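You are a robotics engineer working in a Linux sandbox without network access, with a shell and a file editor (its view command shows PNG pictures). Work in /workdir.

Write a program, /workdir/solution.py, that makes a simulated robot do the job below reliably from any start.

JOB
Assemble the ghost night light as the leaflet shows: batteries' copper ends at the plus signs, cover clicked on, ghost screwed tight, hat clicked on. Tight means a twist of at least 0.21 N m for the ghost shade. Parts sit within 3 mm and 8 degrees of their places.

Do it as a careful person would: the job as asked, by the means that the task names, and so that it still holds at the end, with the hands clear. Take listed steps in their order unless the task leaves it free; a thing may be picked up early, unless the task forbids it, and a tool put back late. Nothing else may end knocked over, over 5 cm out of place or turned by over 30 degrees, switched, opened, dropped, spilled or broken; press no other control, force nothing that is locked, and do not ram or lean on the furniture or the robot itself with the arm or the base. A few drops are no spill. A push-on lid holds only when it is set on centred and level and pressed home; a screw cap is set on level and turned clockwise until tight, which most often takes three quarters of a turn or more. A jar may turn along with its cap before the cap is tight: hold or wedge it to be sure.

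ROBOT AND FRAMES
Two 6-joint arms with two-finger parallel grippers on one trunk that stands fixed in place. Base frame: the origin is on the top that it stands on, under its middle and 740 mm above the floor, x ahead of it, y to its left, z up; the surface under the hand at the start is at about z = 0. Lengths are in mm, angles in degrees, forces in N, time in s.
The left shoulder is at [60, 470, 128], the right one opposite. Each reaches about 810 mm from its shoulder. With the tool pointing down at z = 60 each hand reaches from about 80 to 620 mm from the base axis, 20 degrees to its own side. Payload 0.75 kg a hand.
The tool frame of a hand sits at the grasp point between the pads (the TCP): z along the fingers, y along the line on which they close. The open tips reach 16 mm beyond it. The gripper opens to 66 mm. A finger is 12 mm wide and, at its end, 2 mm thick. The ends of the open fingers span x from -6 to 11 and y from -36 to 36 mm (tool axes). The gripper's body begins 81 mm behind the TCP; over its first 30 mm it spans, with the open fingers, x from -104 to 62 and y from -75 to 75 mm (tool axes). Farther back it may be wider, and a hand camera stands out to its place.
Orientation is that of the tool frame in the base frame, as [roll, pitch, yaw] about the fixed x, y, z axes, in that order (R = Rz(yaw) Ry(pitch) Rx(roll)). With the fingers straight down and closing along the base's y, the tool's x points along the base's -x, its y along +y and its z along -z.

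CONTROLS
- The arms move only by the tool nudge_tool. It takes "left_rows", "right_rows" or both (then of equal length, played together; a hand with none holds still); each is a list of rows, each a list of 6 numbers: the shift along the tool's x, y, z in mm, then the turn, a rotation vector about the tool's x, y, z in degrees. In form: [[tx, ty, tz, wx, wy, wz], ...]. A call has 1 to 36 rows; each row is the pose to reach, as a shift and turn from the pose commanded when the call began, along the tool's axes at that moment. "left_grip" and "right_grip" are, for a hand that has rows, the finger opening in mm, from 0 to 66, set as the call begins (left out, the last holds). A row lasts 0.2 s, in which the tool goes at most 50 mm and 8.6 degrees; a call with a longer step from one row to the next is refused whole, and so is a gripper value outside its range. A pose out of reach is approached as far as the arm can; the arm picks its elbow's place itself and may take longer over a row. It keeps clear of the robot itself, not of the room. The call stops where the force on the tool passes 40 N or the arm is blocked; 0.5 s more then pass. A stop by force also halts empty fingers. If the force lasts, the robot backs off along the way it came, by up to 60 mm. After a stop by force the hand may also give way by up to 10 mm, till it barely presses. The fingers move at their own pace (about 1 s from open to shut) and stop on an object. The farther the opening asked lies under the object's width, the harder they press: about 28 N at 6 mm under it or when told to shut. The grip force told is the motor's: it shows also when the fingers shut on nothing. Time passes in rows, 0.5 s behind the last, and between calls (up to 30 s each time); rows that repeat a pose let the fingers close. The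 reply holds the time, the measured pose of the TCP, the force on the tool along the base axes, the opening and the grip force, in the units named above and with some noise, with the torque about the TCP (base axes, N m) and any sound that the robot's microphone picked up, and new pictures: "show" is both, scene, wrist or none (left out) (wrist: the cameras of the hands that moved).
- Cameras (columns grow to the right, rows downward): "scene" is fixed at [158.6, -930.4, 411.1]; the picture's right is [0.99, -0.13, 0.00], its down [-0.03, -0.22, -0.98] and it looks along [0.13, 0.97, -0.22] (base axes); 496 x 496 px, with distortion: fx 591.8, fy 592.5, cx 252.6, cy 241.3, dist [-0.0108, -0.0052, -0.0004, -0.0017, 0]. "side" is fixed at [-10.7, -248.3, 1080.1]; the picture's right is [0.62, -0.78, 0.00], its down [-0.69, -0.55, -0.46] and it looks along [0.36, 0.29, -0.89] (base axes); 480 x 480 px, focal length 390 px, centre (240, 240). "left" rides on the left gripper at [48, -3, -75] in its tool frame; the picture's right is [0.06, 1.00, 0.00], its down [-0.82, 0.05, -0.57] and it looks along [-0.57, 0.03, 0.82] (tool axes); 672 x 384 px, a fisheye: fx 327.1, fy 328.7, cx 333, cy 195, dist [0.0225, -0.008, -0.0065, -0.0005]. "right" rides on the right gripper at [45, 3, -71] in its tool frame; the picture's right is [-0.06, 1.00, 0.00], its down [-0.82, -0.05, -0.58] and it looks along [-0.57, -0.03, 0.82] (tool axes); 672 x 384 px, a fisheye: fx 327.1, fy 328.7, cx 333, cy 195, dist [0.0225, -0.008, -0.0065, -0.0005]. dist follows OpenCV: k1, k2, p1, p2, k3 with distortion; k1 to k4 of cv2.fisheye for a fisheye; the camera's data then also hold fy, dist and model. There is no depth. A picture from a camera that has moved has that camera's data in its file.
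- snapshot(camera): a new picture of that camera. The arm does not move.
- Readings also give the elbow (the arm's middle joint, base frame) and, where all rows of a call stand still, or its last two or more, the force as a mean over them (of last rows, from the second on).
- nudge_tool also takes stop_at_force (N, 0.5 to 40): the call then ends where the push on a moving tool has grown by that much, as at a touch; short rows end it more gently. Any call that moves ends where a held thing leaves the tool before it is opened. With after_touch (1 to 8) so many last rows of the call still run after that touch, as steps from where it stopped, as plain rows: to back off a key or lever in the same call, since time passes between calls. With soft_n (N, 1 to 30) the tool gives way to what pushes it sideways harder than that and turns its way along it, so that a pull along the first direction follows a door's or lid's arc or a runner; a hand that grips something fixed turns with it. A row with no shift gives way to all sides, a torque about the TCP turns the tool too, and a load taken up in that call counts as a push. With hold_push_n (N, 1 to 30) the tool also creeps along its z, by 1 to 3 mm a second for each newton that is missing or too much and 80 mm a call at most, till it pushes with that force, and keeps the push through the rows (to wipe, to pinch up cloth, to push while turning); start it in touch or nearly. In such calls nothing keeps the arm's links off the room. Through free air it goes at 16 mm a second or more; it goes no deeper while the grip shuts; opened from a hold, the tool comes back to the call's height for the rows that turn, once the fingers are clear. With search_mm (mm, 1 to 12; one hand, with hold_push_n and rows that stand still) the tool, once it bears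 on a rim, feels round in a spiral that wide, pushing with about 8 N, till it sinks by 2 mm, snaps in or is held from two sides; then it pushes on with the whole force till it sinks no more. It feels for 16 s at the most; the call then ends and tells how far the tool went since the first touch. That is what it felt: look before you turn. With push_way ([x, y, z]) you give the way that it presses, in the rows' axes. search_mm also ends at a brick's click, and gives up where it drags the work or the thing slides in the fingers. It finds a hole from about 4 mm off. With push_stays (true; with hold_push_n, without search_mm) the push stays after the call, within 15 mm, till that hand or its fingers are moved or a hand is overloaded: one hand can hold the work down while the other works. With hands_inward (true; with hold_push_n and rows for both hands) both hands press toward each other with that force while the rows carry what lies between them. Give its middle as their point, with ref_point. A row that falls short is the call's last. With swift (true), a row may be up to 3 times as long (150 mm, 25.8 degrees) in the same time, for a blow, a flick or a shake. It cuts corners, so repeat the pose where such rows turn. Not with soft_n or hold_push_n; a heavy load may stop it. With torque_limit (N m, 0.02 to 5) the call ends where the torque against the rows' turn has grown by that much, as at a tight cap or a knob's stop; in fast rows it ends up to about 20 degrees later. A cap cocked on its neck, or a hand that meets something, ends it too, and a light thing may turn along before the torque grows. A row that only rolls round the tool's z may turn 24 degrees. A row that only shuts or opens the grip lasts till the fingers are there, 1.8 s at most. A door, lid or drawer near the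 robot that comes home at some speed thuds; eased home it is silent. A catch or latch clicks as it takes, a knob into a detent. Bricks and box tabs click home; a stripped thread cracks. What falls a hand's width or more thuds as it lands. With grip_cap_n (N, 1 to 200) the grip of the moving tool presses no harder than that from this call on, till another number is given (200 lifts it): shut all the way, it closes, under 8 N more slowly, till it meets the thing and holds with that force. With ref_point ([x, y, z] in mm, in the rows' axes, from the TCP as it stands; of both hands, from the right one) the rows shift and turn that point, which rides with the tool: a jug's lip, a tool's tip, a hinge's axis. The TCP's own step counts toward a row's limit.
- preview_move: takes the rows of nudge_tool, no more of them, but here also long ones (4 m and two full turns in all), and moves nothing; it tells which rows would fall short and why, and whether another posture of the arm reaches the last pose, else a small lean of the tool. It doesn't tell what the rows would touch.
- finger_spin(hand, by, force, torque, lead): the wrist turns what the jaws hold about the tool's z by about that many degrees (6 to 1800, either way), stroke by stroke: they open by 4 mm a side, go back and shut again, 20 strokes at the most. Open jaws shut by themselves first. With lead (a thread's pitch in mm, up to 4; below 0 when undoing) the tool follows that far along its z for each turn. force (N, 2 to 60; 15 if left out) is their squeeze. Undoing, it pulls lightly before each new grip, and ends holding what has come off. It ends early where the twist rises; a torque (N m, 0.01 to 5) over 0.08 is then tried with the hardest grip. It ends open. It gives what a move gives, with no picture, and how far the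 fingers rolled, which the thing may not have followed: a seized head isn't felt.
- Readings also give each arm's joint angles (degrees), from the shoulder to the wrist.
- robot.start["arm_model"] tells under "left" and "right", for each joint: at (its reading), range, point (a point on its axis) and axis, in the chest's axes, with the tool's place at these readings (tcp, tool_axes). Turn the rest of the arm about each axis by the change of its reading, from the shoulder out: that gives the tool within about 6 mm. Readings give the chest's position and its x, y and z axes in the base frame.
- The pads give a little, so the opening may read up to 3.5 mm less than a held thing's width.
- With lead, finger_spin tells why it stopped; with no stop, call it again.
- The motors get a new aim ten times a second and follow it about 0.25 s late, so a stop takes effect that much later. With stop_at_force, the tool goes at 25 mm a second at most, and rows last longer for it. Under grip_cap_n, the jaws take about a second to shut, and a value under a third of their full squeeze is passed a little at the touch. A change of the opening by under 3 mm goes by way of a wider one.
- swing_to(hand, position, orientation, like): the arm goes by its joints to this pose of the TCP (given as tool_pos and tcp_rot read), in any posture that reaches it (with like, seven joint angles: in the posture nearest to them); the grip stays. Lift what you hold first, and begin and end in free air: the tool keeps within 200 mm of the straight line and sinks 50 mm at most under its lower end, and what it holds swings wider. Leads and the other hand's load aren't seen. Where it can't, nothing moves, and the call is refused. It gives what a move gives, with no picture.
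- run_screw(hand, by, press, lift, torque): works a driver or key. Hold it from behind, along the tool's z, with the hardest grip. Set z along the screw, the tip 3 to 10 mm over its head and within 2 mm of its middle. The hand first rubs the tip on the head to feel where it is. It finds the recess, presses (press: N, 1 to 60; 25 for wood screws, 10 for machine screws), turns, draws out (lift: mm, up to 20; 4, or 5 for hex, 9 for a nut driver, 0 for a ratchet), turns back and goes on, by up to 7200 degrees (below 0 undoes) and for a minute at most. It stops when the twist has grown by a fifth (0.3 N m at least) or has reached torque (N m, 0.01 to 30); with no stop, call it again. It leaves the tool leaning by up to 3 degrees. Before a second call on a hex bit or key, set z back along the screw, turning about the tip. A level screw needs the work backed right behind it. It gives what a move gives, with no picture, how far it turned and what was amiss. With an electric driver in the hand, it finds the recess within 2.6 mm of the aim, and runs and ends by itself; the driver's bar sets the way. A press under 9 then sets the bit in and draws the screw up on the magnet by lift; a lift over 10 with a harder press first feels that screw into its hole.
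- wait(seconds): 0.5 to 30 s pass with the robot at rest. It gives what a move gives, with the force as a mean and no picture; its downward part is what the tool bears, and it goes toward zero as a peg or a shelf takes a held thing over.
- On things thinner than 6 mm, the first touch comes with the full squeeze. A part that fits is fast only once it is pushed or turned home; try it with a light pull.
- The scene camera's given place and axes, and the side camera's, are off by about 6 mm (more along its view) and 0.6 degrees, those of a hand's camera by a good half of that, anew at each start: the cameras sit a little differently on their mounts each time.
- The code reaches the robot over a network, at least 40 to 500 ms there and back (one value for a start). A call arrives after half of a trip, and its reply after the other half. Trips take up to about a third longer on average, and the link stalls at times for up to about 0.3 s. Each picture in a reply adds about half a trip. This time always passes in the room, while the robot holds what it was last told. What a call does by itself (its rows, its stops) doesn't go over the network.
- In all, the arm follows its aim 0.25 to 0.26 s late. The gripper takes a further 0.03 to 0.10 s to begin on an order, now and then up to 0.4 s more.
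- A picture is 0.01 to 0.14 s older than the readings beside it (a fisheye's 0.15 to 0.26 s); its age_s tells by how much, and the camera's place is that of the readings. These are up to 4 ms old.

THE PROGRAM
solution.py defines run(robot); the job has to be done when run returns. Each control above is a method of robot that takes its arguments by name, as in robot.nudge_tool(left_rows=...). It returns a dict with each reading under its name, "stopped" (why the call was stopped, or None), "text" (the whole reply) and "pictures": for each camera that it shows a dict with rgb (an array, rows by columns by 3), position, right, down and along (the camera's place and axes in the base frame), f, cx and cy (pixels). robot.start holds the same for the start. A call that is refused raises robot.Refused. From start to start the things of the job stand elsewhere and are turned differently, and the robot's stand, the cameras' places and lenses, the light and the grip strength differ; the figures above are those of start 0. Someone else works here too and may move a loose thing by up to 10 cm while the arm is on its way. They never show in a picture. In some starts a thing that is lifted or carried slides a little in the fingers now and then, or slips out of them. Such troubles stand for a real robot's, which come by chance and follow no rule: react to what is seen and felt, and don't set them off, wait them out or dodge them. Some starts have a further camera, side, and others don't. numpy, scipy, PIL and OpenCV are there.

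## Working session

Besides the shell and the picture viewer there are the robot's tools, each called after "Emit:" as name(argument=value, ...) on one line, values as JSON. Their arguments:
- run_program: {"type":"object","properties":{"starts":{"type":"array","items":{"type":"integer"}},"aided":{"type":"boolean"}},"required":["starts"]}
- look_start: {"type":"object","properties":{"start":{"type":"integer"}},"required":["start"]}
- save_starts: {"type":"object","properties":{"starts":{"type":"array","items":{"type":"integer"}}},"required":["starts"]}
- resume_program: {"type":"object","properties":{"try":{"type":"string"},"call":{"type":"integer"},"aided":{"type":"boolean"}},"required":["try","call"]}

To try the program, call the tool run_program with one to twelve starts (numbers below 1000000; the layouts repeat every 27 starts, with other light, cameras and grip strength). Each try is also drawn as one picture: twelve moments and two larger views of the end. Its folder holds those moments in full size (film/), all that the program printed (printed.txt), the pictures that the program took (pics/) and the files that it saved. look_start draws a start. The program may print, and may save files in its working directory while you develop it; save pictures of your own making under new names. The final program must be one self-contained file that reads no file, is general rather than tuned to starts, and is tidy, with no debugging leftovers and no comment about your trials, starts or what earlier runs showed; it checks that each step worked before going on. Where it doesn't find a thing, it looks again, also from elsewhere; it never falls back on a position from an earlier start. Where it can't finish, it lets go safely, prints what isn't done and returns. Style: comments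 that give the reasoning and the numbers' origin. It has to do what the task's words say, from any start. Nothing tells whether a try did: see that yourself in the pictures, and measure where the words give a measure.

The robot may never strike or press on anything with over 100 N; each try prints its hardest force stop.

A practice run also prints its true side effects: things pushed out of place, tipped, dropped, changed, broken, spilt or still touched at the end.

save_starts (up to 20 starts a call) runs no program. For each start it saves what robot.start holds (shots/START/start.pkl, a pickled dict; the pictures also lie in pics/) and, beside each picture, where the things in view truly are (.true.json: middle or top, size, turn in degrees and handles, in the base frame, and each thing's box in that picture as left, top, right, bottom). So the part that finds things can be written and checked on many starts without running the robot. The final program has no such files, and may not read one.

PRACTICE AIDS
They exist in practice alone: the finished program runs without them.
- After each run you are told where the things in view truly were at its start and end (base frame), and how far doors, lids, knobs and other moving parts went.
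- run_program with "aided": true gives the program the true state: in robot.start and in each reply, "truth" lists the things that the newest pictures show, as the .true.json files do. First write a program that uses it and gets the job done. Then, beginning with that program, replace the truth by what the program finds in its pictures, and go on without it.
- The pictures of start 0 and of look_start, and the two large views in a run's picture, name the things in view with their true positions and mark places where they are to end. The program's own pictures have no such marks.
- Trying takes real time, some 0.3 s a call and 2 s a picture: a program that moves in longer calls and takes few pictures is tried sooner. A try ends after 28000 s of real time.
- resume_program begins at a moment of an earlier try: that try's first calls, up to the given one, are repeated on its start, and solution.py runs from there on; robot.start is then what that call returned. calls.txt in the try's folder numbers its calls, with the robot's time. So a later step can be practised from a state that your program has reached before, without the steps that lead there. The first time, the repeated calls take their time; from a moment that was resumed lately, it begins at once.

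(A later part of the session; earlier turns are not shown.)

```bash
cd /workdir && cat src/10_geometry.py src/20_shapes.py src/25_models.py
```

```text
from functools import partial

import cv2
import numpy as np
from scipy.spatial.transform import Rotation

# ------------------------------------------------------------------ geometry
# Poses are 4 x 4 matrices in mm. A "step" is six numbers: a shift in mm and a
# rotation vector in degrees.

X, Y, Z = np.eye(3)
DEG = np.pi / 180
inv = np.linalg.inv
norm = np.linalg.norm


def first(pair):
    return pair[0]


def shift(*xyz):
    pose = np.eye(4)
    pose[:3, 3] = np.hstack(xyz)
    return pose


def turn(vector):
    pose = np.eye(4)
    pose[:3, :3] = cv2.Rodrigues(np.asarray(vector, float) * DEG)[0]
    return pose


def from_step(step):
    return shift(step[:3]) @ turn(step[3:])


def to_step(pose):
    return np.r_[pose[:3, 3], Rotation.from_matrix(pose[:3, :3]).as_rotvec(degrees=True)]


def carry(pose, points):
    return np.asarray(points, float) @ pose[:3, :3].T + pose[:3, 3]


def gap(goal, pose):
    """The step, along the outer axes, that takes pose to goal."""
    return np.r_[goal[:3, 3] - pose[:3, 3], to_step(goal @ inv(pose))[3:]]


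def moved(pose, step):
    """The pose after such a step; it turns about its own origin."""
    return shift(pose[:3, 3] + step[:3]) @ turn(step[3:]) @ shift(-pose[:3, 3]) @ pose


def raised(pose, height):
    return shift(0, 0, height) @ pose


def tilt_of(pose):
    return np.arccos(np.clip(pose[2, 2], -1, 1)) / DEG


def bearing(vector):
    return np.arctan2(vector[1], vector[0]) / DEG


def unit(vectors):
    return vectors / (norm(vectors, axis=-1, keepdims=True) + 1e-12)


def wrapped(angle, period=360):
    return (angle + period / 2) % period - period / 2


# -------------------------------------------------------------------- shapes
# A thing is a stack of convex layers. Each layer has a colour, and each colour
# a mix of log R, G, B that is higher inside the layer than round it. Differences
# of logarithms don't depend on the lamp's strength or the camera's colour cast.

CONTRASTS = {
    "dark": (-0.33, -0.33, -0.33),
    "hollow": (-0.33, -0.33, -0.33),
    "purple": (0.35, -0.8, 0.45),
    "wood": (0.7, 0.0, -0.7),
    "orange": (0.7, 0.0, -0.7),
    "green": (-0.55, 0.8, -0.35),
    "mark": (0.0, 1.0, -0.3),
    "white": (0.6, 0.25, 0.15),
}
COLOURS = list(CONTRASTS)
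# Shaded white is darker than the table and lit white is brighter: either sign counts.
EITHER_WAY = COLOURS.index("white")


def ring(radius, z, count=48):
    angle = np.arange(count) * 2 * np.pi / count
    return np.c_[radius * np.cos(angle), radius * np.sin(angle), np.full(count, z)]


def lathe(*profile):
    return np.vstack([ring(radius, z) for radius, z in profile])


def slab(half_x, half_y, *heights, chamfer=0.0, at=(0, 0)):
    corners = {(half_x - chamfer, half_y), (half_x, half_y - chamfer)}
    return np.array([(at[0] + sx * x, at[1] + sy * y, z) for x, y in sorted(corners)
                     for sx in (-1, 1) for sy in (-1, 1) for z in heights], float)


class Layer:
    """A convex piece. Its outline is sampled `count` times, or at its own points if
    count is None; `keep` picks the samples that really show as edges."""

    def __init__(self, points, colour, count, keep=None):
        self.points, self.colour, self.count, self.keep = points, colour, count, keep


class Shape:
    """Layers in the order in which they hide one another, the top one last."""

    def __init__(self, *layers, side_by_side=False):
        self.layers, self.side_by_side = layers, side_by_side
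        self.points = np.vstack([layer.points for layer in layers])
        self.middle = (self.points.min(0) + self.points.max(0)) / 2

    def rims(self, eye):
        """Each layer with its silhouette's corners, anticlockwise as seen from eye,
        and the projection that was used for them."""
        along = unit(self.middle - eye)
        right = unit(np.cross(along, X if abs(along[0]) < 0.8 else Y))
        axes = np.c_[right, np.cross(right, along), along]

        def flat(points):
            seen = (points - eye) @ axes
            return (seen[:, :2] / seen[:, 2:] * 300).astype(np.float32)

        layers = self.layers
        if self.side_by_side:
            joint = layers[0].points[:, 0].max()
            layers = layers if eye[0] > joint else layers[::-1]
        return [(layer, layer.points[cv2.convexHull(flat(layer.points), returnPoints=False)[:, 0]])
                for layer in layers], flat

    def outline(self, eye):
        """Edge points in sight from eye, their directions and their colours' numbers."""
        rims, flat = self.rims(eye)
        polygons = [flat(rim) for _, rim in rims]
        found = []
        for i, (layer, rim) in enumerate(rims):
            if layer.count is None:
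                points = layer.points
                ways = np.roll(points, -1, 0) - np.roll(points, 1, 0)
            else:
                points, ways = along_polygon(rim, polygons[i], layer.count)
            keep = layer.keep(points, eye) if layer.keep else np.ones(len(points), bool)
            spots = flat(points)
            for j, (other, _) in enumerate(rims):
                if j > i or (j < i and other.colour == layer.colour and not layer.keep):
                    keep &= depth_inside(polygons[j], spots) < -0.7
            found.append((points[keep], unit(ways[keep]), np.full(keep.sum(), COLOURS.index(layer.colour))))
        return [np.concatenate(column) for column in zip(*found)]


def along_polygon(corners, seen, count):
    """Points on a closed polygon, evenly spread over its length as seen."""
    sides = np.roll(corners, -1, 0) - corners
    lengths = norm(np.roll(seen, -1, 0) - seen, axis=1) + 1e-9
    ends = np.cumsum(lengths)
    at = (np.arange(count) + 0.5) / max(count, 1) * ends[-1]
    side = np.searchsorted(ends, at)
    return corners[side] + sides[side] * (1 - (ends[side] - at) / lengths[side])[:, None], sides[side]


def depth_inside(polygon, spots):
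    """How far spots lie inside an anticlockwise convex polygon (below 0: outside)."""
    sides = unit(np.roll(polygon, -1, 0) - polygon)
    away = spots[:, None] - polygon
    return (sides[:, 0] * away[..., 1] - sides[:, 1] * away[..., 0]).min(1, initial=np.inf)


# The kit's sizes, in mm, measured in the hand camera's pictures.
BASE_TOP = 30.0
BED_X, SIGN_Y = 15.0, 37.6
BATTERY_RADIUS = 7.2
# Heights of the parts' origins in place. The ghost rests on the neck's thread, then runs down it.
BATTERY_SEAT, COVER_SEAT, GHOST_LOOSE, GHOST_SEAT = 16.5, 26.0, 42.0, 34.0
HAT_ON_GHOST = 89.0
THREAD_PITCH = 4.0

FRAME = Layer(slab(57, 57, 0, 12.3), "wood", 72)


def base_shape(plus_ends=None):
    """The open base in its wooden frame. The beds run along y; plus_ends gives, for the
    bed at -x and the one at +x, the sign of y at the plus sign."""
    layers = [FRAME,
              Layer(slab(44, 44, 12, BASE_TOP, chamfer=6.1), "purple", 80, lambda p, eye: p[:, 2] > 14),
              Layer(slab(37.9, 31, BASE_TOP), "hollow", 56, far_wall_shows)]
    for x, end in zip((-BED_X, BED_X), plus_ends or ()):
        layers += [Layer(slab(1.4, 4.2, 30.6, at=(x, -end * SIGN_Y)), "mark", 10),
                   Layer(slab(1.4, 4.2, 30.6, at=(x, end * SIGN_Y)), "orange", 10),
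                   Layer(slab(4.2, 1.4, 30.6, at=(x, end * SIGN_Y)), "orange", 10)]
    return Shape(*layers)


def far_wall_shows(points, eye):
    """The hollow is surely darker than the rim only where its wall faces the camera."""
    outward = np.trunc(points[:, :2] / (37.8, 30.9))
    return ((points[:, :2] - eye[:2]) * outward).sum(1) > 0.08 * eye[2]


class FingerEdges:
    """The straight edges of the fingers' silhouettes, in the tool's axes; y counts
    outward from a pad. Triangulated from pictures at several openings."""

    LINES = [((-25.8, 6.77, -50.6), (-1.4, -0.1, 15.2), 24), ((-1.4, -0.1, 15.2), (7.7, -0.2, 14.9), 5),
             ((7.56, 1.61, 17.4), (18.32, 24.14, -35.6), 20)]
    middle = np.zeros(3)

    def __init__(self, opening):
        self.opening = opening

    def outline(self, eye):
        points, ways = [], []
        for side in (-1, 1):
            for start, end, count in self.LINES:
                start, end = (np.add(point, Y * self.opening / 2) * (1, side, 1) for point in (start, end))
                points.append(np.linspace(start, end, count + 4)[2:-2])
                ways.append(np.tile(unit(start - end) * side, (count, 1)))
        points = np.vstack(points)
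        return points, np.vstack(ways), np.full(len(points), COLOURS.index("dark"))


BLADE = np.array([(-1.4, 0, 15.2), (7.7, 0, 15.2), (7.7, 2, 16), (18.3, 24, -35.6), (19.5, 5, -38.5),
                  (-25.8, 6.8, -50.6), (-30, 8, -63), (22, 8, -65), (20, 30, -61)])
KNUCKLE = np.array([(x, y, z) for x, z in ((18.5, -35.5), (23.5, -41.5), (27, -47.5), (26, -54), (20, -70), (0, -68))
                    for y in (7, 27.5)])


def finger_shapes(opening):
    return [Shape(Layer((part + Y * opening / 2) * (1, side, 1), "dark", 0))
            for part in (BLADE, KNUCKLE) for side in (-1, 1)]


def battery_piece(start, end):
    # The colour fades into the gloss a little short of the true rim.
    return carry(turn(Y * 90), lathe((BATTERY_RADIUS - 0.35, start), (BATTERY_RADIUS - 0.35, end)))


def near_side(points, eye):
    return unit(points[:, :2]) @ unit(eye[:2]) > 0.45


# A battery lies along its x, the copper end toward +x. The other parts stand on their origin.
BATTERY_SHAPE = Shape(
    Layer(battery_piece(-25, 7.9), "green", 56), Layer(battery_piece(7.9, 23.5), "orange", 32),
    side_by_side=True)
COVER_SHAPE = Shape(
    Layer(slab(44, 44, 4, 8, chamfer=6.1), "dark", 90),
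    Layer(lathe((20, 8), (20, 22)), "dark", 0),
    Layer(ring(9.6, 22.4), "green", 30))
CLOSED_SHAPE = Shape(
    FRAME, Layer(slab(44, 44, 12, BASE_TOP, chamfer=6.1), "purple", 0),
    *(Layer(layer.points + Z * COVER_SEAT, layer.colour, layer.count) for layer in COVER_SHAPE.layers))
HAT_SHAPE = Shape(
    Layer(lathe((25.9, 0), (25.9, 2.6)), "dark", 60),
    Layer(lathe((14.7, 2.6), (14.7, 9)), "orange", 30, near_side),
    Layer(lathe((13.2, 9), (0.6, 46.3)), "dark", 40))
# The ghost's hem has nine flutes.
HEM = ring(30.9, 0, 72) * (1 + 0.05 * np.cos(np.arange(72) * np.pi / 4))[:, None]
GHOST_SHAPE = Shape(
    Layer(HEM, "white", None, near_side),
    Layer(lathe((27.6, 30), (26.8, 50), (25, 66), (23.7, 73.9), (22, 77.6), (19.9, 81), (17.2, 84.1),
                (14.2, 86.8), (7.5, 90.5)), "white", 80, lambda p, eye: p[:, 2] > 31),
    Layer(lathe((5, 89.7), (5, 95), (4, 96.5)), "white", 16, lambda p, eye: p[:, 2] > 0))
```

```bash
cd /workdir && cat src/30_picture.py src/40_kin.py
```

```text
# ------------------------------------------------------------------ pictures

class Fit:
    """A shape's pose in the camera's axes. `weight` is the inverse covariance of a step
    in the shape's own axes, `match` the share of its outline in sight that lies on an
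    edge, `seen` the share in sight."""

    def __init__(self, pose, weight, match, seen):
        self.pose, self.weight, self.match, self.seen = pose, weight, match, seen


class Picture:
    """One picture of a hand's fisheye camera."""

    def __init__(self, data):
        self.focal = np.array([data["f"], data.get("fy", data["f"])])
        self.centre = np.array([data["cx"], data["cy"]]) + 0.4
        self.bend = np.asarray(data["dist"], float)
        self.rgb = cv2.GaussianBlur(np.asarray(data["rgb"], np.float32), (0, 0), 0.6)
        # The added grey keeps the grain in deep shade from passing for edges.
        self.log = np.log(self.rgb + 20)
        self.height, self.width = self.log.shape[:2]
        rows, columns = np.indices((self.height, self.width))
        # The lens leaves the corners black from about 1.1 focal lengths out.
        self.hidden = np.hypot(columns - self.centre[0], rows - self.centre[1]) > 1.08 * self.focal[0]
        self.pose = None
        self._slopes, self._masks = {}, {}

    def _stretch(self, angle):
        return np.polyval(np.r_[self.bend[::-1], 1], angle ** 2)

    def pixels(self, points):
        off_axis = np.hypot(points[..., 0], points[..., 1]) + 1e-9
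        angle = np.minimum(np.arctan2(off_axis, points[..., 2]), 1.45)
        return points[..., :2] * (angle * self._stretch(angle) / off_axis)[..., None] * self.focal + self.centre

    def rays(self, pixels):
        flat = (np.asarray(pixels, float) - self.centre) / self.focal
        angle = radius = norm(flat, axis=-1, keepdims=True) + 1e-12
        for _ in range(5):
            angle = radius / self._stretch(angle)
        return np.concatenate([flat * np.sin(angle) / radius, np.cos(angle)], -1)

    def ground(self, pixels, height):
        """Where the rays of these pixels meet the level at that height."""
        rays = self.rays(pixels) @ self.pose[:3, :3].T
        return self.pose[:3, 3] + rays * (height - self.pose[2, 3]) / np.minimum(rays[..., 2:], -1e-3)

    def pixels_of(self, places):
        return self.pixels(carry(inv(self.pose), places))

    def value_at(self, image, pixels):
        column, row = np.moveaxis(np.rint(pixels).astype(int), -1, 0)
        return image[row.clip(0, self.height - 1), column.clip(0, self.width - 1)]

    def in_sight(self, pixels):
        inside = ((pixels > 2) & (pixels < (self.width - 3, self.height - 3))).all(-1)
        return inside & ~self.value_at(self.hidden, pixels)

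    def paint(self, shape, pose):
        """For each pixel the number of the shape's colour there, else -1."""
        canvas = np.full((self.height, self.width), -1, np.int16)
        for layer, rim in shape.rims(inv(pose)[:3, 3])[0]:
            # Straight sides are curved in a fisheye, so they are drawn in pieces.
            pieces = np.linspace(rim, np.roll(rim, -1, 0), 8, endpoint=False, axis=1).reshape(-1, 3)
            cv2.fillPoly(canvas, [np.rint(self.pixels(carry(pose, pieces))).astype(np.int32)],
                         COLOURS.index(layer.colour))
        return canvas

    def hide(self, shape, pose, margin=4):
        covered = (self.paint(shape, pose) >= 0).astype(np.uint8)
        self.hidden = self.hidden | (cv2.dilate(covered, np.ones((2 * margin + 1,) * 2, np.uint8)) > 0)

    def mask(self, colour):
        """Pixels that may be of that colour. The bounds lie between the parts' hues and
        those of the blue mat, the wood and the grey table, with room for a colour cast."""
        if not self._masks:
            red, green, blue = np.moveaxis(cv2.GaussianBlur(self.rgb, (0, 0), 0.7) + 4, -1, 0)
            light = np.percentile(green[~self.hidden], 75)
            self._masks = {
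                "green": (green > 1.3 * red) & (green > 1.15 * blue),
                "orange": (red > 1.45 * green) & (green > 1.1 * blue),
                "wood": (red > 1.12 * green) & (red > 1.55 * blue),
                "purple": (blue > 1.25 * green) & (red > 1.05 * green),
                "dark": (green < 0.55 * light) & (red < 1.6 * green) & (green < 1.3 * red) & (blue < 1.4 * green),
                "white": (green > 0.22 * light) & (red > 0.93 * green) & (red < 1.25 * green)
                & (blue > 0.8 * green) & (blue < 1.15 * green),
            }
        return self._masks.get(colour)

    def blobs(self, colour, least=6):
        """Middles and areas, in pixels, of the patches of a colour."""
        _, _, stats, middles = cv2.connectedComponentsWithStats((self.mask(colour) & ~self.hidden).astype(np.uint8))
        return [(middle, area) for middle, area in zip(middles[1:], stats[1:, cv2.CC_STAT_AREA]) if area >= least]

    def colour_match(self, shape, pose):
        """The least share, over the shape's colours, of pixels that have the colour they should."""
        canvas = self.paint(shape, pose)
        shares = []
        for colour in {layer.colour for layer in shape.layers}:
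            area = cv2.erode((canvas == COLOURS.index(colour)).astype(np.uint8), np.ones((3, 3), np.uint8)) > 0
            area &= ~self.hidden
            if area.sum() >= 8 and self.mask(colour) is not None:
                shares.append(self.mask(colour)[area].mean())
        return min(shares, default=0.0)

    def _trace(self, shape, pose):
        points, ways, colours = shape.outline(inv(pose)[:3, 3])
        pixels = self.pixels(carry(pose, points))
        along = unit(self.pixels(carry(pose, points + 0.1 * ways)) - pixels)
        return points, pixels, np.c_[along[:, 1], -along[:, 0]], colours

    def _slope(self, colour):
        if colour not in self._slopes:
            mix = cv2.GaussianBlur(self.log @ np.float32(CONTRASTS[COLOURS[colour]]), (0, 0), 1.2)
            # Taking off a wider blur leaves sharp edges and drops soft shadows.
            mix -= 0.8 * cv2.GaussianBlur(mix, (0, 0), 5)
            slope = (cv2.Sobel(mix, -1, 1, 0) + 1j * cv2.Sobel(mix, -1, 0, 1)) / 8
            slope[self.hidden] = slope[[0, -1]] = slope[:, [0, -1]] = 0
            self._slopes[colour] = slope
        return self._slopes[colour]

    def slide(self, shape, pose, reach):
        """Slide the outline over the picture by up to `reach` pixels. Gives the best
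        score (0 to 1) and the pose that goes with it."""
        _, pixels, inward, colours = self._trace(shape, pose)
        span = np.arange(-(reach // 2), reach // 2 + 1) * 2
        offsets = np.stack(np.meshgrid(span, span), -1).reshape(-1, 2)
        score = np.zeros(len(offsets))
        for colour in set(colours):
            mine = colours == colour
            slope = self.value_at(self._slope(colour), pixels[mine, None] + offsets)
            slope = slope * (inward[mine] @ (1, -1j)).astype(np.complex64)[:, None]
            across, full = (abs(slope.real), 0.012) if colour == EITHER_WAY else (slope.real, 0.035)
            score += np.clip((across - 1.5 * abs(slope.imag)) / full, 0, 1).sum(0)
        # Of equal scores, the nearest wins.
        best = np.argmax(score * (1 - 0.001 * norm(offsets, axis=1)))
        middle = carry(pose, shape.middle)
        ray = self.rays(self.pixels(middle) + offsets[best])
        return score[best] / max(len(pixels), 1), shift(ray * norm(middle) - middle) @ pose

    def _edges(self, pixels, inward, colours, reach):
        """For each outline point, how far inward its edge lies and whether there is one."""
        steps = np.arange(-reach - 1.5, reach + 1.6, 0.5)
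        profile = 0
        for aside in (-1.3, 0, 1.3):
            at = pixels[:, None] + steps[:, None] * inward[:, None] + aside * (inward[:, ::-1] * (-1, 1))[:, None]
            profile += cv2.remap(self.log, at.astype(np.float32), None, cv2.INTER_CUBIC,
                                 borderMode=cv2.BORDER_REPLICATE) / 3
        rise, steps = profile[:, 4:] - profile[:, :-4], steps[2:-2]
        strength = np.einsum("nsc,nc->ns", rise, np.array(list(CONTRASTS.values()))[colours])
        either = colours == EITHER_WAY
        strength[either] = norm(rise[either], axis=2)
        before, here, after = strength[:, :-2], strength[:, 1:-1], strength[:, 2:]
        peaks = np.where((here >= before) & (here > after) & (here > 0.05), here, 0)
        best = np.arange(len(pixels)), np.argmax(peaks * np.exp(-(steps[1:-1] / reach) ** 2), 1)
        between = (before - after)[best] / (2 * (before - 2 * here + after)[best] - 1e-9)
        return steps[1:-1][best[1]] + 0.5 * between.clip(-1, 1), peaks[best] > 0

    def fit(self, shape, expected, spread, start=None, reaches=(8, 6, 4, 3, 2, 2), within=np.eye(4)):
        """Pull the shape's outline onto the picture's edges. The pose is known beforehand as
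        `expected`, give or take the step `spread` of a frame in which the shape has the pose `within`."""
        pose = expected if start is None else start
        to_frame = np.kron(np.eye(2), within[:3, :3])
        to_frame[:3, 3:] = np.cross(within[:3, 3], within[:3, :3].T).T * DEG
        prior = to_frame.T @ np.diag(np.asarray(spread, float) ** -2) @ to_frame
        for reach in reaches:
            points, pixels, inward, colours = self._trace(shape, pose)
            visible = self.in_sight(pixels)
            if visible.sum() < 8:
                return Fit(pose, np.zeros((6, 6)), 0.0, 0.0)
            distance, found = self._edges(pixels, inward, colours, reach)
            edges = pixels + distance[:, None] * inward
            points, inward, edges = (column[found & visible] for column in (points, inward, edges))
            for _ in range(4):
                pixels = self.pixels(carry(pose, points))
                miss = ((edges - pixels) * inward).sum(1)
                by_shift = np.stack([((self.pixels(carry(pose, points + 0.01 * axis)) - pixels) * inward).sum(1)
                                     for axis in (X, Y, Z)], 1) / 0.01
                rates = np.c_[by_shift, np.cross(points, by_shift) * DEG]
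                # Cauchy weights; an edge counts as good to 0.7 px, as neighbours err alike.
                trust = 2 / (1 + (miss / (reach / 4)) ** 2)
                weight = rates.T @ (rates * trust[:, None])
                pull = rates.T @ (trust * miss) - prior @ to_step(inv(expected) @ pose)
                pose = pose @ from_step(np.linalg.solve(weight + prior, pull))
        return Fit(pose, weight, (abs(miss) < 1.2).sum() / visible.sum(), visible.mean())


# ---------------------------------------------------------------- kinematics
# The links' lengths and the shoulder joint's zero are those of robot.start["arm_model"].

UPPER_ARM, FOREARM, HAND, SHOULDER_ZERO = 306.0, 300.0, 200.0, 11.23
SHOULDER = np.array([60.0, 470.0, 128.0])
JOINT_LOW = np.array([-175, -104, 2, -175, -105, -175])
JOINT_HIGH = np.array([175, 70, 178, 175, 126, 175])


def tool_pose(place, heading, lean=0.0):
    """Fingers down at a place, the camera looking toward `heading`; a lean above 0
    points the fingers that way too."""
    return shift(place) @ turn(Z * heading) @ turn(Y * (180 - lean))


def upper_arm_angle(wrist):
    """From the vertical, in radians, for the wrist's place from the shoulder."""
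    reach = norm(wrist)
    return np.arccos(wrist[2] / reach) - np.arccos((UPPER_ARM**2 + reach**2 - FOREARM**2) / (2 * UPPER_ARM * reach))


def joints_for(pose):
    """The left arm's six angles for a pose of its tool, or None out of reach."""
    wrist = carry(pose, -HAND * Z) - SHOULDER
    reach = norm(wrist)
    if not 100 < reach < UPPER_ARM + FOREARM:
        return None
    upper = upper_arm_angle(wrist)
    elbow = np.arccos((reach**2 - UPPER_ARM**2 - FOREARM**2) / (2 * UPPER_ARM * FOREARM))
    rest = inv(turn(Z * bearing(wrist)) @ turn(Y * (upper + elbow) / DEG)) @ pose
    return np.array([-bearing(wrist), upper / DEG - SHOULDER_ZERO, elbow / DEG + SHOULDER_ZERO,
                     -bearing(rest[:, 2]), tilt_of(rest), -bearing(rest[2, :2] * (-1, 1))])


def reachable(pose):
    """Within the joints' ranges, and clear of the stretched elbow and the straight
    wrist, where the arm steers badly."""
    joints = joints_for(pose)
    return (joints is not None and (joints > JOINT_LOW + 7).all() and (joints < JOINT_HIGH - 7).all()
            and joints[2] > 34 and joints[4] > 15 and abs(joints[3]) < 80)


def within_reach(pose, slack=0.0):
    """The pose, leaned about its TCP as far as the arm needs. The wrist gets 597 mm from the
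    shoulder, and a row beyond that would shift the pose from which the next rows count. With the
    wrist near, the elbow swings back toward the wall, which it meets 42 mm left of the shoulder."""
    axis = np.cross(unit((pose[:3, 3] - SHOULDER) * (1, 1, 0)), Z)
    for _ in range(120):
        wrist = carry(pose, -HAND * Z) - SHOULDER
        too_far = norm(wrist) > 585 + slack
        if not too_far and UPPER_ARM * np.sin(upper_arm_angle(wrist)) * min(unit(wrist[:2])[1], 0) < 20 + slack:
            break
        pose = moved(pose, np.r_[0, 0, 0, axis * (0.5 if too_far else -0.5)])
    return pose


class Calibration:
    """Where the tool truly is for a reading. Each link of the chain may be a little off
    (joint zeros, the foot's place and tilt, lengths); every sight of the night light's
    base, which stays where it is, tells more about by how much."""

    # Index of the step's entry (0-2 shifts, 3-5 turns), nominal value, joint, its sign, spread.
    CHAIN = [(0, SHOULDER[0], 0, 0, 3.0), (1, SHOULDER[1], 0, 0, 3.0), (2, SHOULDER[2], 0, 0, 3.0),
             (3, 0, 0, 0, 0.4), (4, 0, 0, 0, 0.4), (5, 0, 0, -1, 0.7),
             (4, SHOULDER_ZERO, 1, 1, 0.6), (2, UPPER_ARM, 0, 0, 1.5),
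             (4, -SHOULDER_ZERO, 2, 1, 0.6), (2, FOREARM, 0, 0, 1.5),
             (5, 0, 3, -1, 2.5), (4, 0, 4, 1, 2.5), (5, 0, 5, -1, 2.5), (2, HAND, 0, 0, 1.0),
             (0, 0, 0, 0, 0.6), (1, 0, 0, 0, 0.6), (3, 0, 0, 0, 0.2), (4, 0, 0, 0, 0.2)]
    SPREAD = np.array([link[4] for link in CHAIN] + [50, 50, 20])
    # What such a chain leaves unexplained, in mm and degrees.
    LEFT_OVER = np.diag(np.square([0.5, 0.5, 0.5, 0.15, 0.15, 0.15]))

    def __init__(self):
        self.errors = np.zeros(len(self.SPREAD))
        self.sights = []
        self.first_base = None

    @property
    def base(self):
        x, y, yaw = self.errors[-3:]
        return self.first_base @ shift(x, y, 0) @ turn(Z * yaw)

    def _frames(self, joints):
        frames = [np.eye(4)]
        for (entry, value, joint, sign, _), error in zip(self.CHAIN, self.errors):
            frames.append(frames[-1] @ from_step(np.eye(6)[entry] * (value + sign * joints[joint] + error)))
        return frames[1:]

    def true(self, reading):
        joints = joints_for(reading)
        return reading if joints is None else self._frames(joints)[-1]

    def reading(self, true):
        guess = true
        for _ in range(3):
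            guess = guess @ inv(self.true(guess)) @ true
        return guess

    def learn(self, reading, base_in_tool, weight):
        joints = joints_for(reading)
        if joints is None:
            return
        if self.first_base is None:
            self.first_base = level(self.true(reading) @ base_in_tool, 0)
        self.sights.append((joints, base_in_tool, inv(inv(weight + 1e-6 * np.eye(6)) + self.LEFT_OVER)))
        for _ in range(3 if len(self.sights) < 8 else 1):
            normal = np.diag(self.SPREAD ** -2.0)
            pull = -normal @ self.errors
            to_base = inv(self.base)
            for joints, seen, weight in self.sights:
                frames = to_base @ np.array(self._frames(joints))
                miss = to_step(frames[-1] @ seen)
                rates = np.zeros((6, len(self.errors)))
                for i, (frame, (entry, *_)) in enumerate(zip(frames, self.CHAIN)):
                    axis = frame[:3, entry % 3]
                    rates[:, i] = np.r_[axis, 0, 0, 0] if entry < 3 else np.r_[np.cross(frame[:3, 3], axis) * DEG, axis]
                rates[(0, 1, 5), (-3, -2, -1)] = -1
                # Once there are enough sights, one that disagrees with the rest counts less.
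                if len(self.sights) > 4:
                    weight = weight / np.sqrt(1 + miss @ weight @ miss / 20)
                normal += rates.T @ weight @ rates
                pull -= rates.T @ weight @ miss
            self.errors += np.linalg.solve(normal, pull)


def level(pose, height):
    """The upright pose at that height with the same place and yaw."""
    return shift(pose[:2, 3], height) @ turn(Z * bearing(pose[:, 0]))
```

```bash
cd /workdir && cat dev/trace.py dev/y2.py dev/state.py | cut -c1-220 | head -220; cat dev/ed.py dev/mkstate.py dev/lg.sh
```

```text
# ---- dev tracing
import pickle as _pk
np.set_printoptions(precision=1,suppress=True,linewidth=200)
_LOG=open('log.txt','w');_PICS=[]
def log(*a): print(*[('['+' '.join('%.1f'%v for v in x)+']' if isinstance(x,np.ndarray) and x.ndim==1 else '%.2f'%x if isinstance(x,float) else x) for x in a],file=_LOG,flush=True)
_JOB=[];_STATES={};_SEEN={};_K={k.name:k for k in (BATTERY,COVER,GHOST,HAT)}
def getstate(J):
    h,b=J.hand,J.bench;c=h.calibration
    return dict(job={**{k:v for k,v in vars(J).items() if k not in('hand','bench')},'kind':J.kind and J.kind.name},hand={k:getattr(h,k) for k in('aim','given_mount','mount','sounds')},
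      cal=dict(errors=c.errors.copy(),sights=list(c.sights),first_base=c.first_base),bench=dict(play=b.play,plus_ends=b.plus_ends),closed=b.shape is CLOSED_SHAPE,loose=[(k.name,p) for k,p in b.loose],fitted=[(k.name,p) f
def restore(robot,S):
    if 'left' not in robot.start.get('pictures',{}) or 'left_tool_pos' not in robot.start:
        robot.start={**robot.wait(seconds=.5),'pictures':robot.snapshot(camera='left')['pictures']}
    J=Job(robot);h,b=J.hand,J.bench;vars(J).update(S['job']);J.kind=_K.get(J.kind);vars(h).update(S['hand']);vars(h.calibration).update(S['cal']);vars(b).update(S['bench'])
    b.shape=CLOSED_SHAPE if S['closed'] else base_shape(b.plus_ends);b.loose=[(_K[k],p) for k,p in S['loose']];b.fitted=[(_K[k],p) for k,p in S['fitted']];_JOB.append(J);return J
class Spy:
    def __init__(s,robot): s.r=robot;s.start=robot.start;s.Refused=robot.Refused;s.n=0;s.last=robot.start;[_SEEN.setdefault(t['name'],[]).append(t['centre']) for t in robot.start.get('truth',[])]
    def __getattr__(s,name):
        def f(**k):
            if _JOB: _STATES[s.n]=getstate(_JOB[0])
            r=getattr(s.r,name)(**k);s.n+=1;s.last=r
            if name=='snapshot':
                for t in r.get('truth',[]):
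                    if all(norm(np.subtract(t['centre'],c))>25 for c in _SEEN.setdefault(t['name'],[])):
                        if len(_SEEN[t['name']])>=1+('batt' in t['name']) and norm(np.subtract(t['centre'],_SEEN.get(NAMES['base'],[[0,0,0]])[0])[:2])>20 and t['name']!='leaflet' and not(_JOB and _JOB[0].held is not None
                        _SEEN[t['name']].append(t['centre'])
            if name=='snapshot': return r
            o={a:b for a,b in k.items() if not a.endswith('rows')}
            extra={a:b for a,b in r.items() if a not in s.start and a not in('left_mean force','right_mean force','stops so far') and 'joints allow' not in a and 'stopped' not in a and 'hardest' not in a}
            if 'left_tool_pos' in r:
                log('  #%d t%.0f'%(s.n,r['time']),name[:5],np.array(k['left_rows'][-1]) if 'left_rows' in k else '',o or '','@',np.array(r['left_tool_pos']),'F',np.round(r['left_ft_force']).astype(int).tolist(),'M',np.ro
            return r
        return f
_look=Hand.look
def _l(s,*a,**k):
    p=_look(s,*a,**k);p.index=len(_PICS);_PICS.append(dict(call=s.robot.n,reading=p.reading,pose=p.pose,mount=s.mount,opening=s.opening,fits=[]));return p
Hand.look=_l
_fit=Picture.fit
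def _name(shape): return next((n for n,v in globals().items() if v is shape),'FINGERS' if isinstance(shape,FingerEdges) else 'base')
def _f(s,shape,expected,spread,*a,**k):
    F=_fit(s,shape,expected,spread,*a,**k);s.lastfit=F
    if hasattr(s,'index'):_PICS[s.index]['fits'].append((_name(shape),expected,F.pose,F.match,F.seen))
    return F
Picture.fit=_f
_spot=spot
def spot(p,shape,guess,*a,**k):
    r=_spot(p,shape,guess,*a,**k);F=p.lastfit;log('spot',p.index,_name(shape)[:-6],gap(p.pose@F.pose,guess),'z',float((p.pose@F.pose)[2,3]),'m',float(F.match),'s',float(F.seen),'FAIL' if r is None else '');return r
NAMES={'base':'night light base','battery':'green battery','cover':'bulb cover','ghost':'ghost shade','hat':'witch hat'}
def tr(robot,*names): return [(t['centre'],t['yaw'],t['tilt']) for t in robot.last.get('truth',[]) if t['name'] in [NAMES[n] for n in names]]
def wrap(cls,name,after):
    old=getattr(cls,name)
    def f(s,*a,**k):
        try: r=old(s,*a,**k)
        except (Trouble,Stopped) as e:
            if not hasattr(e,'told'): e.told=1;log('TROUBLE in',name,e)
            raise
        after(s,r,*a);return r
    setattr(cls,name,f)
wrap(Bench,'sight_base',lambda s,r,p:log('base',p.index,r,to_step(s.play),*([float(p.lastfit.match),float(p.lastfit.seen)] if hasattr(p,'lastfit') else [])))
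wrap(Bench,'survey',lambda s,r:log('SURVEY',to_step(s.base),s.plus_ends,[(k.name,p[:3,3].round().tolist()) for k,p in s.loose]))
wrap(Bench,'locate',lambda s,r,*a:log('LOCATE',a[0].name,to_step(r)))
wrap(Job,'fetch',lambda s,r:log('FETCHED',s.kind.name,to_step(turn(Y*180)@s.held),tr(s.hand.robot,s.kind.name)))
wrap(Job,'inspect',lambda s,r:log('held',to_step(turn(Y*180)@s.held),carry(s.hand.pose@s.held,s.kind.shape.middle),[t for t in tr(s.hand.robot,s.kind.name) if t[0][2]>25]))
wrap(Job,'snap_in',lambda s,r,seat,*a:log('LOWER',s.kind.name,r,gap(s.hand.pose@s.held,s.bench.base@seat),tr(s.hand.robot,s.kind.name,'base')))
wrap(Job,'check',lambda s,r,*a:log('CHECKED',s.kind.name,tr(s.hand.robot,s.kind.name)))
for _n in ('insert_battery','close_cover','set_ghost','put_hat'): wrap(Job,_n,lambda s,r,*a:None)
def dump(): _pk.dump(_PICS,open('pics.pkl','wb'));_pk.dump(_STATES,open('states.pkl','wb'))
wrap(Job,'twist',lambda s,r,*a:log('twist',r,a,s.hand.sounds.split(),tr(s.hand.robot,'ghost','cover')))
_tri=triangulated_battery
def triangulated_battery(S):
    r=_tri(S);log('TRI',float(r[2,3]),float(np.arcsin(r[2,0])/DEG));return r
def run(robot):
    robot=Spy(robot)
    try: park_right_arm(robot);_JOB.append(Job(robot));_JOB[0].assemble()
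    except Trouble as e: print('GAVE UP',e)
    finally: dump()
import base64
STATE=_pk.loads(base64.b64decode('gASV3i4AAAAAAAB9lCiMA2pvYpR9lCiMBGtpbmSUjAVnaG9zdJSMBGhlbGSUTowKdGFrZW5fZnJvbZSMFm51bXB5Ll9jb3JlLm11bHRpYXJyYXmUjAxfcmVjb25zdHJ1Y3SUk5SMBW51bXB5lIwHbmRhcnJheZSTlEsAhZRDAWKUh5RSlChLAUsESw
def sub(f,a,b,n=1):
    s=open(f).read();assert a in s,(f,a);open(f,'w').write(s.replace(a,b,n))
def redef(f,name,new,indent='    '):
    """replace a def (with decorators kept) by new text"""
    import re
    s=open(f).read();m=re.search(r'^%sdef %s\(.*?\n(?=\n*(?:%s[^\s]|[^\s]|\Z))'%(indent,name,indent),s,re.S|re.M);assert m,name
    open(f,'w').write(s[:m.start()]+new+s[m.end():])
import sys,pickle,base64
S=pickle.load(open('runs/%s/states.pkl'%sys.argv[1],'rb'))[int(sys.argv[2])]
open('dev/state.py','w').write("import base64\nSTATE=_pk.loads(base64.b64decode(%r))\n"%base64.b64encode(pickle.dumps(S)).decode())
#!/bin/sh
# lg.sh RUNPREFIX PATTERN
for r in runs/$1*; do echo "== $r"; grep -E "$2" $r/log.txt | sed 's/\.0,/,/g; s/\.0\]/]/g; s/), (/ /g; s/, /,/g; s/np.float64//g' | cut -c1-${3:-170}; done
```

```bash
cd /workdir && grep -oh "'heard': '[^']*'" runs/02[5-8]*/log.txt runs/03*/log.txt | sort | uniq -c | sort -rn | head; grep -h -i "heard" runs/028_start9/calls.txt | cut -c1-200 | head -8; grep -oh "stopped[^}]*" runs/02[5-8]*/calls.txt | cut -c1-90| sed 's/[0-9.]\+/N/g' | sort | uniq -c | sort -rn | head; sed -n 25,30p dev/trace.py | cut -c150-500; ls dev
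```

```text
    101 'heard': 'snap'
     14 'heard': 'pop'

)>20 and t['name']!='leaflet' and not(_JOB and _JOB[0].held is not None and NAMES[_JOB[0].kind.name]==t['name']): log('MOVED #%d'%s.n,t['name'],t['centre'],t['yaw'],t['tilt'])



not in a and 'stopped' not in a and 'hardest' not in a}
bstat.py
build.sh
bz.py
bz2.py
c.sh
cal1.pkl
cal2.pkl
cal5.pkl
calib5.py
cam.py
ed.py
fingerfit.py
gr.py
jac.py
jl.py
kin.py
lg.sh
lowstat.py
lp.py
mkstate.py
mont.py
off.py
ov.py
runpics.py
shapefit.py
sol.py
srch.py
state.py
summ.py
t.py
trace.py
tri.py
twstat.py
views.py
x1.py
x2.py
x3.py
x4.py
x5.py
x6.py
x7.py
x8.py
x9.py
xlib.py
y1.py
y2.py
y3.py
z1.py
z2.py
zs.py
```

```bash
cd /workdir && cat dev/z2.py | cut -c1-250; grep -h "heard" runs/0*/log.txt | grep -oh "'heard': [^}]*" | sort | uniq -c; sed -n 31,33p dev/trace.py | cut -c200-500; grep -ohE "STOP.*" runs/02[5-8]*/log.txt | cut -c1-100 | sed 's/[0-9.]\+/N/g' | sort | uniq -c | sort -rn | head; head -5 runs/028_start9/calls.txt | cut -c1-200
```

```text
def run(robot):
    robot=Spy(robot);J=restore(robot,STATE);h=J.hand
    def T(tag=None):
        r=robot.snapshot(camera='scene');D={t['name']:t for t in r['truth']}
        log('T',tag,[(t['centre'],t['yaw'],t['tilt']) for t in (D['ghost shade'],)])
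    g=tool_pose(J.last_seen[:3,3]+Z*62,bearing(J.bench.base[:3,3]-SHOULDER)+STROKE_END-3)
    h.grip(0,grip_cap_n=4);h.grip(0);T('grip');h.roll(300,6,4);T('first');h.grip(66);h.roll(-300,20)
    for cap in (4,10,200):
      for off,tilt in ((0,0),(1.5,0),(0,1),(-1.5,0),(0,2),(3,0)):
        goal=g@shift(off,0,0)@turn(X*tilt)
        h.approach(goal);h.approach(goal);h.align(goal,.4)
        h.grip(0,grip_cap_n=cap);h.grip(0)
        T((cap,off,tilt,to_step(inv(g)@h.pose).round(1).tolist()))
        h.roll(180,8,4);T();h.roll(120,8,4);h.roll(-300,8,4);h.grip(66)
        if 'pop' in h.sounds: return
     20 'heard': 'pop'
      1 'heard': 'pop', 'stops so far': '1, the hardest at 40 N', 'stopped in row 3 (left hand)': 'the force on the tool passed its limit at 40 N (the readings are from after the stop); the commanded pose is now the measured one'
    136 'heard': 'snap'
      1 'heard': 'snap', 'hardest press of base, trunk or arm so far': '34 N'
      2 'heard': 'snap', 'stopped in row 10 (left hand)': 'it sank and bears again, or is held from two sides; the commanded pose is now the measured one'

t).tolist(),'M',np.round(np.array(r['left_moment'])*100).astype(int).tolist(),'g',r['left_grip_width'],r['stopped'] or '',extra or '')

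1 3.6 s nudge_tool
2 3.7 s snapshot
3 6.1 s nudge_tool
4 6.2 s snapshot
5 8.9 s nudge_tool
```

```bash
cd /workdir && for r in runs/02[0-8]_*; do grep -n -E "left the tool|leaves|slipped|held thing" $r/log.txt | head -3 | sed "s|^|$r |" | sed -E 's/\{.*//' | cut -c1-230; done | grep -v TROUBLE
```

```text
runs/020_start2 128:  #110 t153 nudge [-77.9 -263.8 -44.0 -0.8 -1.6 41.0]  @ [359.8 192.7 105.9] F [12, -12, -2] Mz -0.03 g 0.00 stopped in row 12 (left hand): the held thing left the tool; the commanded pose is now the measured o
runs/020_start26 41:  #38 t68 nudge [88.0 44.8 -21.9 -0.3 -0.4 52.0]  @ [335.0 99.3 49.0] F [3, -5, 4] Mz 0.01 g 0.00 stopped in row 2 (left hand): the held thing left the tool; the commanded pose is now the measured one 
runs/020_start6 43:  #40 t60 nudge [-107.5 -10.1 -21.7 -0.2 -0.1 88.6]  @ [276.2 207.5 89.6] F [10, -12, 1] Mz -0.06 g 0.00 stopped in row 8 (left hand): the held thing left the tool; the commanded pose is now the measured one 
runs/026_start1 206:  #183 t246 nudge [-5.2 40.7 -45.9 -1.1 -0.4 1.9]  @ [372.9 180.2 81.6] F [-6, 6, -2] Mz 0.04 g 0.00 stopped in row 8 (left hand): the held thing left the tool; the commanded pose is now the measured one 
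runs/026_start2 138:  #120 t168 nudge [-75.5 -261.0 -86.3 -1.5 -1.4 41.0]  @ [353.5 230.2 73.1] F [12, -11, -1] Mz -0.06 g 0.00 stopped in row 19 (left hand): the held thing left the tool; the commanded pose is now the measured on
runs/026_start8 176:  #151 t213 nudge [-38.6 232.6 -103.7 -0.1 -0.0 -31.3]  @ [272.3 176.7 121.7] F [7, -10, 2] Mz -0.04 g 0.00 stopped in row 14 (left hand): the held thing left the tool; the commanded pose is now the measured on
runs/026_start8 195:  #169 t246 nudge [-58.2 103.0 -106.7 0.3 -1.3 -11.6]  @ [297.1 179.1 137.5] F [9, -11, 1] Mz -0.01 g 0.00 stopped in row 10 (left hand): the held thing left the tool; the commanded pose is now the measured one
runs/027_start20 147:  #128 t183 nudge [-174.0 190.9 -80.4 1.5 -1.5 -162.3]  @ [439.0 321.3 42.1] F [-13, 6, 0] Mz 0.05 g 0.00 stopped in row 12 (left hand): the held thing left the tool; the commanded pose is now the measured one
runs/028_start9 280:  #254 t332 nudge [-194.3 74.7 -96.2 -0.0 1.0 -17.6]  @ [303.5 224.6 130.8] F [11, -11, 2] M [32, 12, 1] g 0.00 stopped in row 14 (left hand): the held thing left the tool; the commanded pose is now the measure
```

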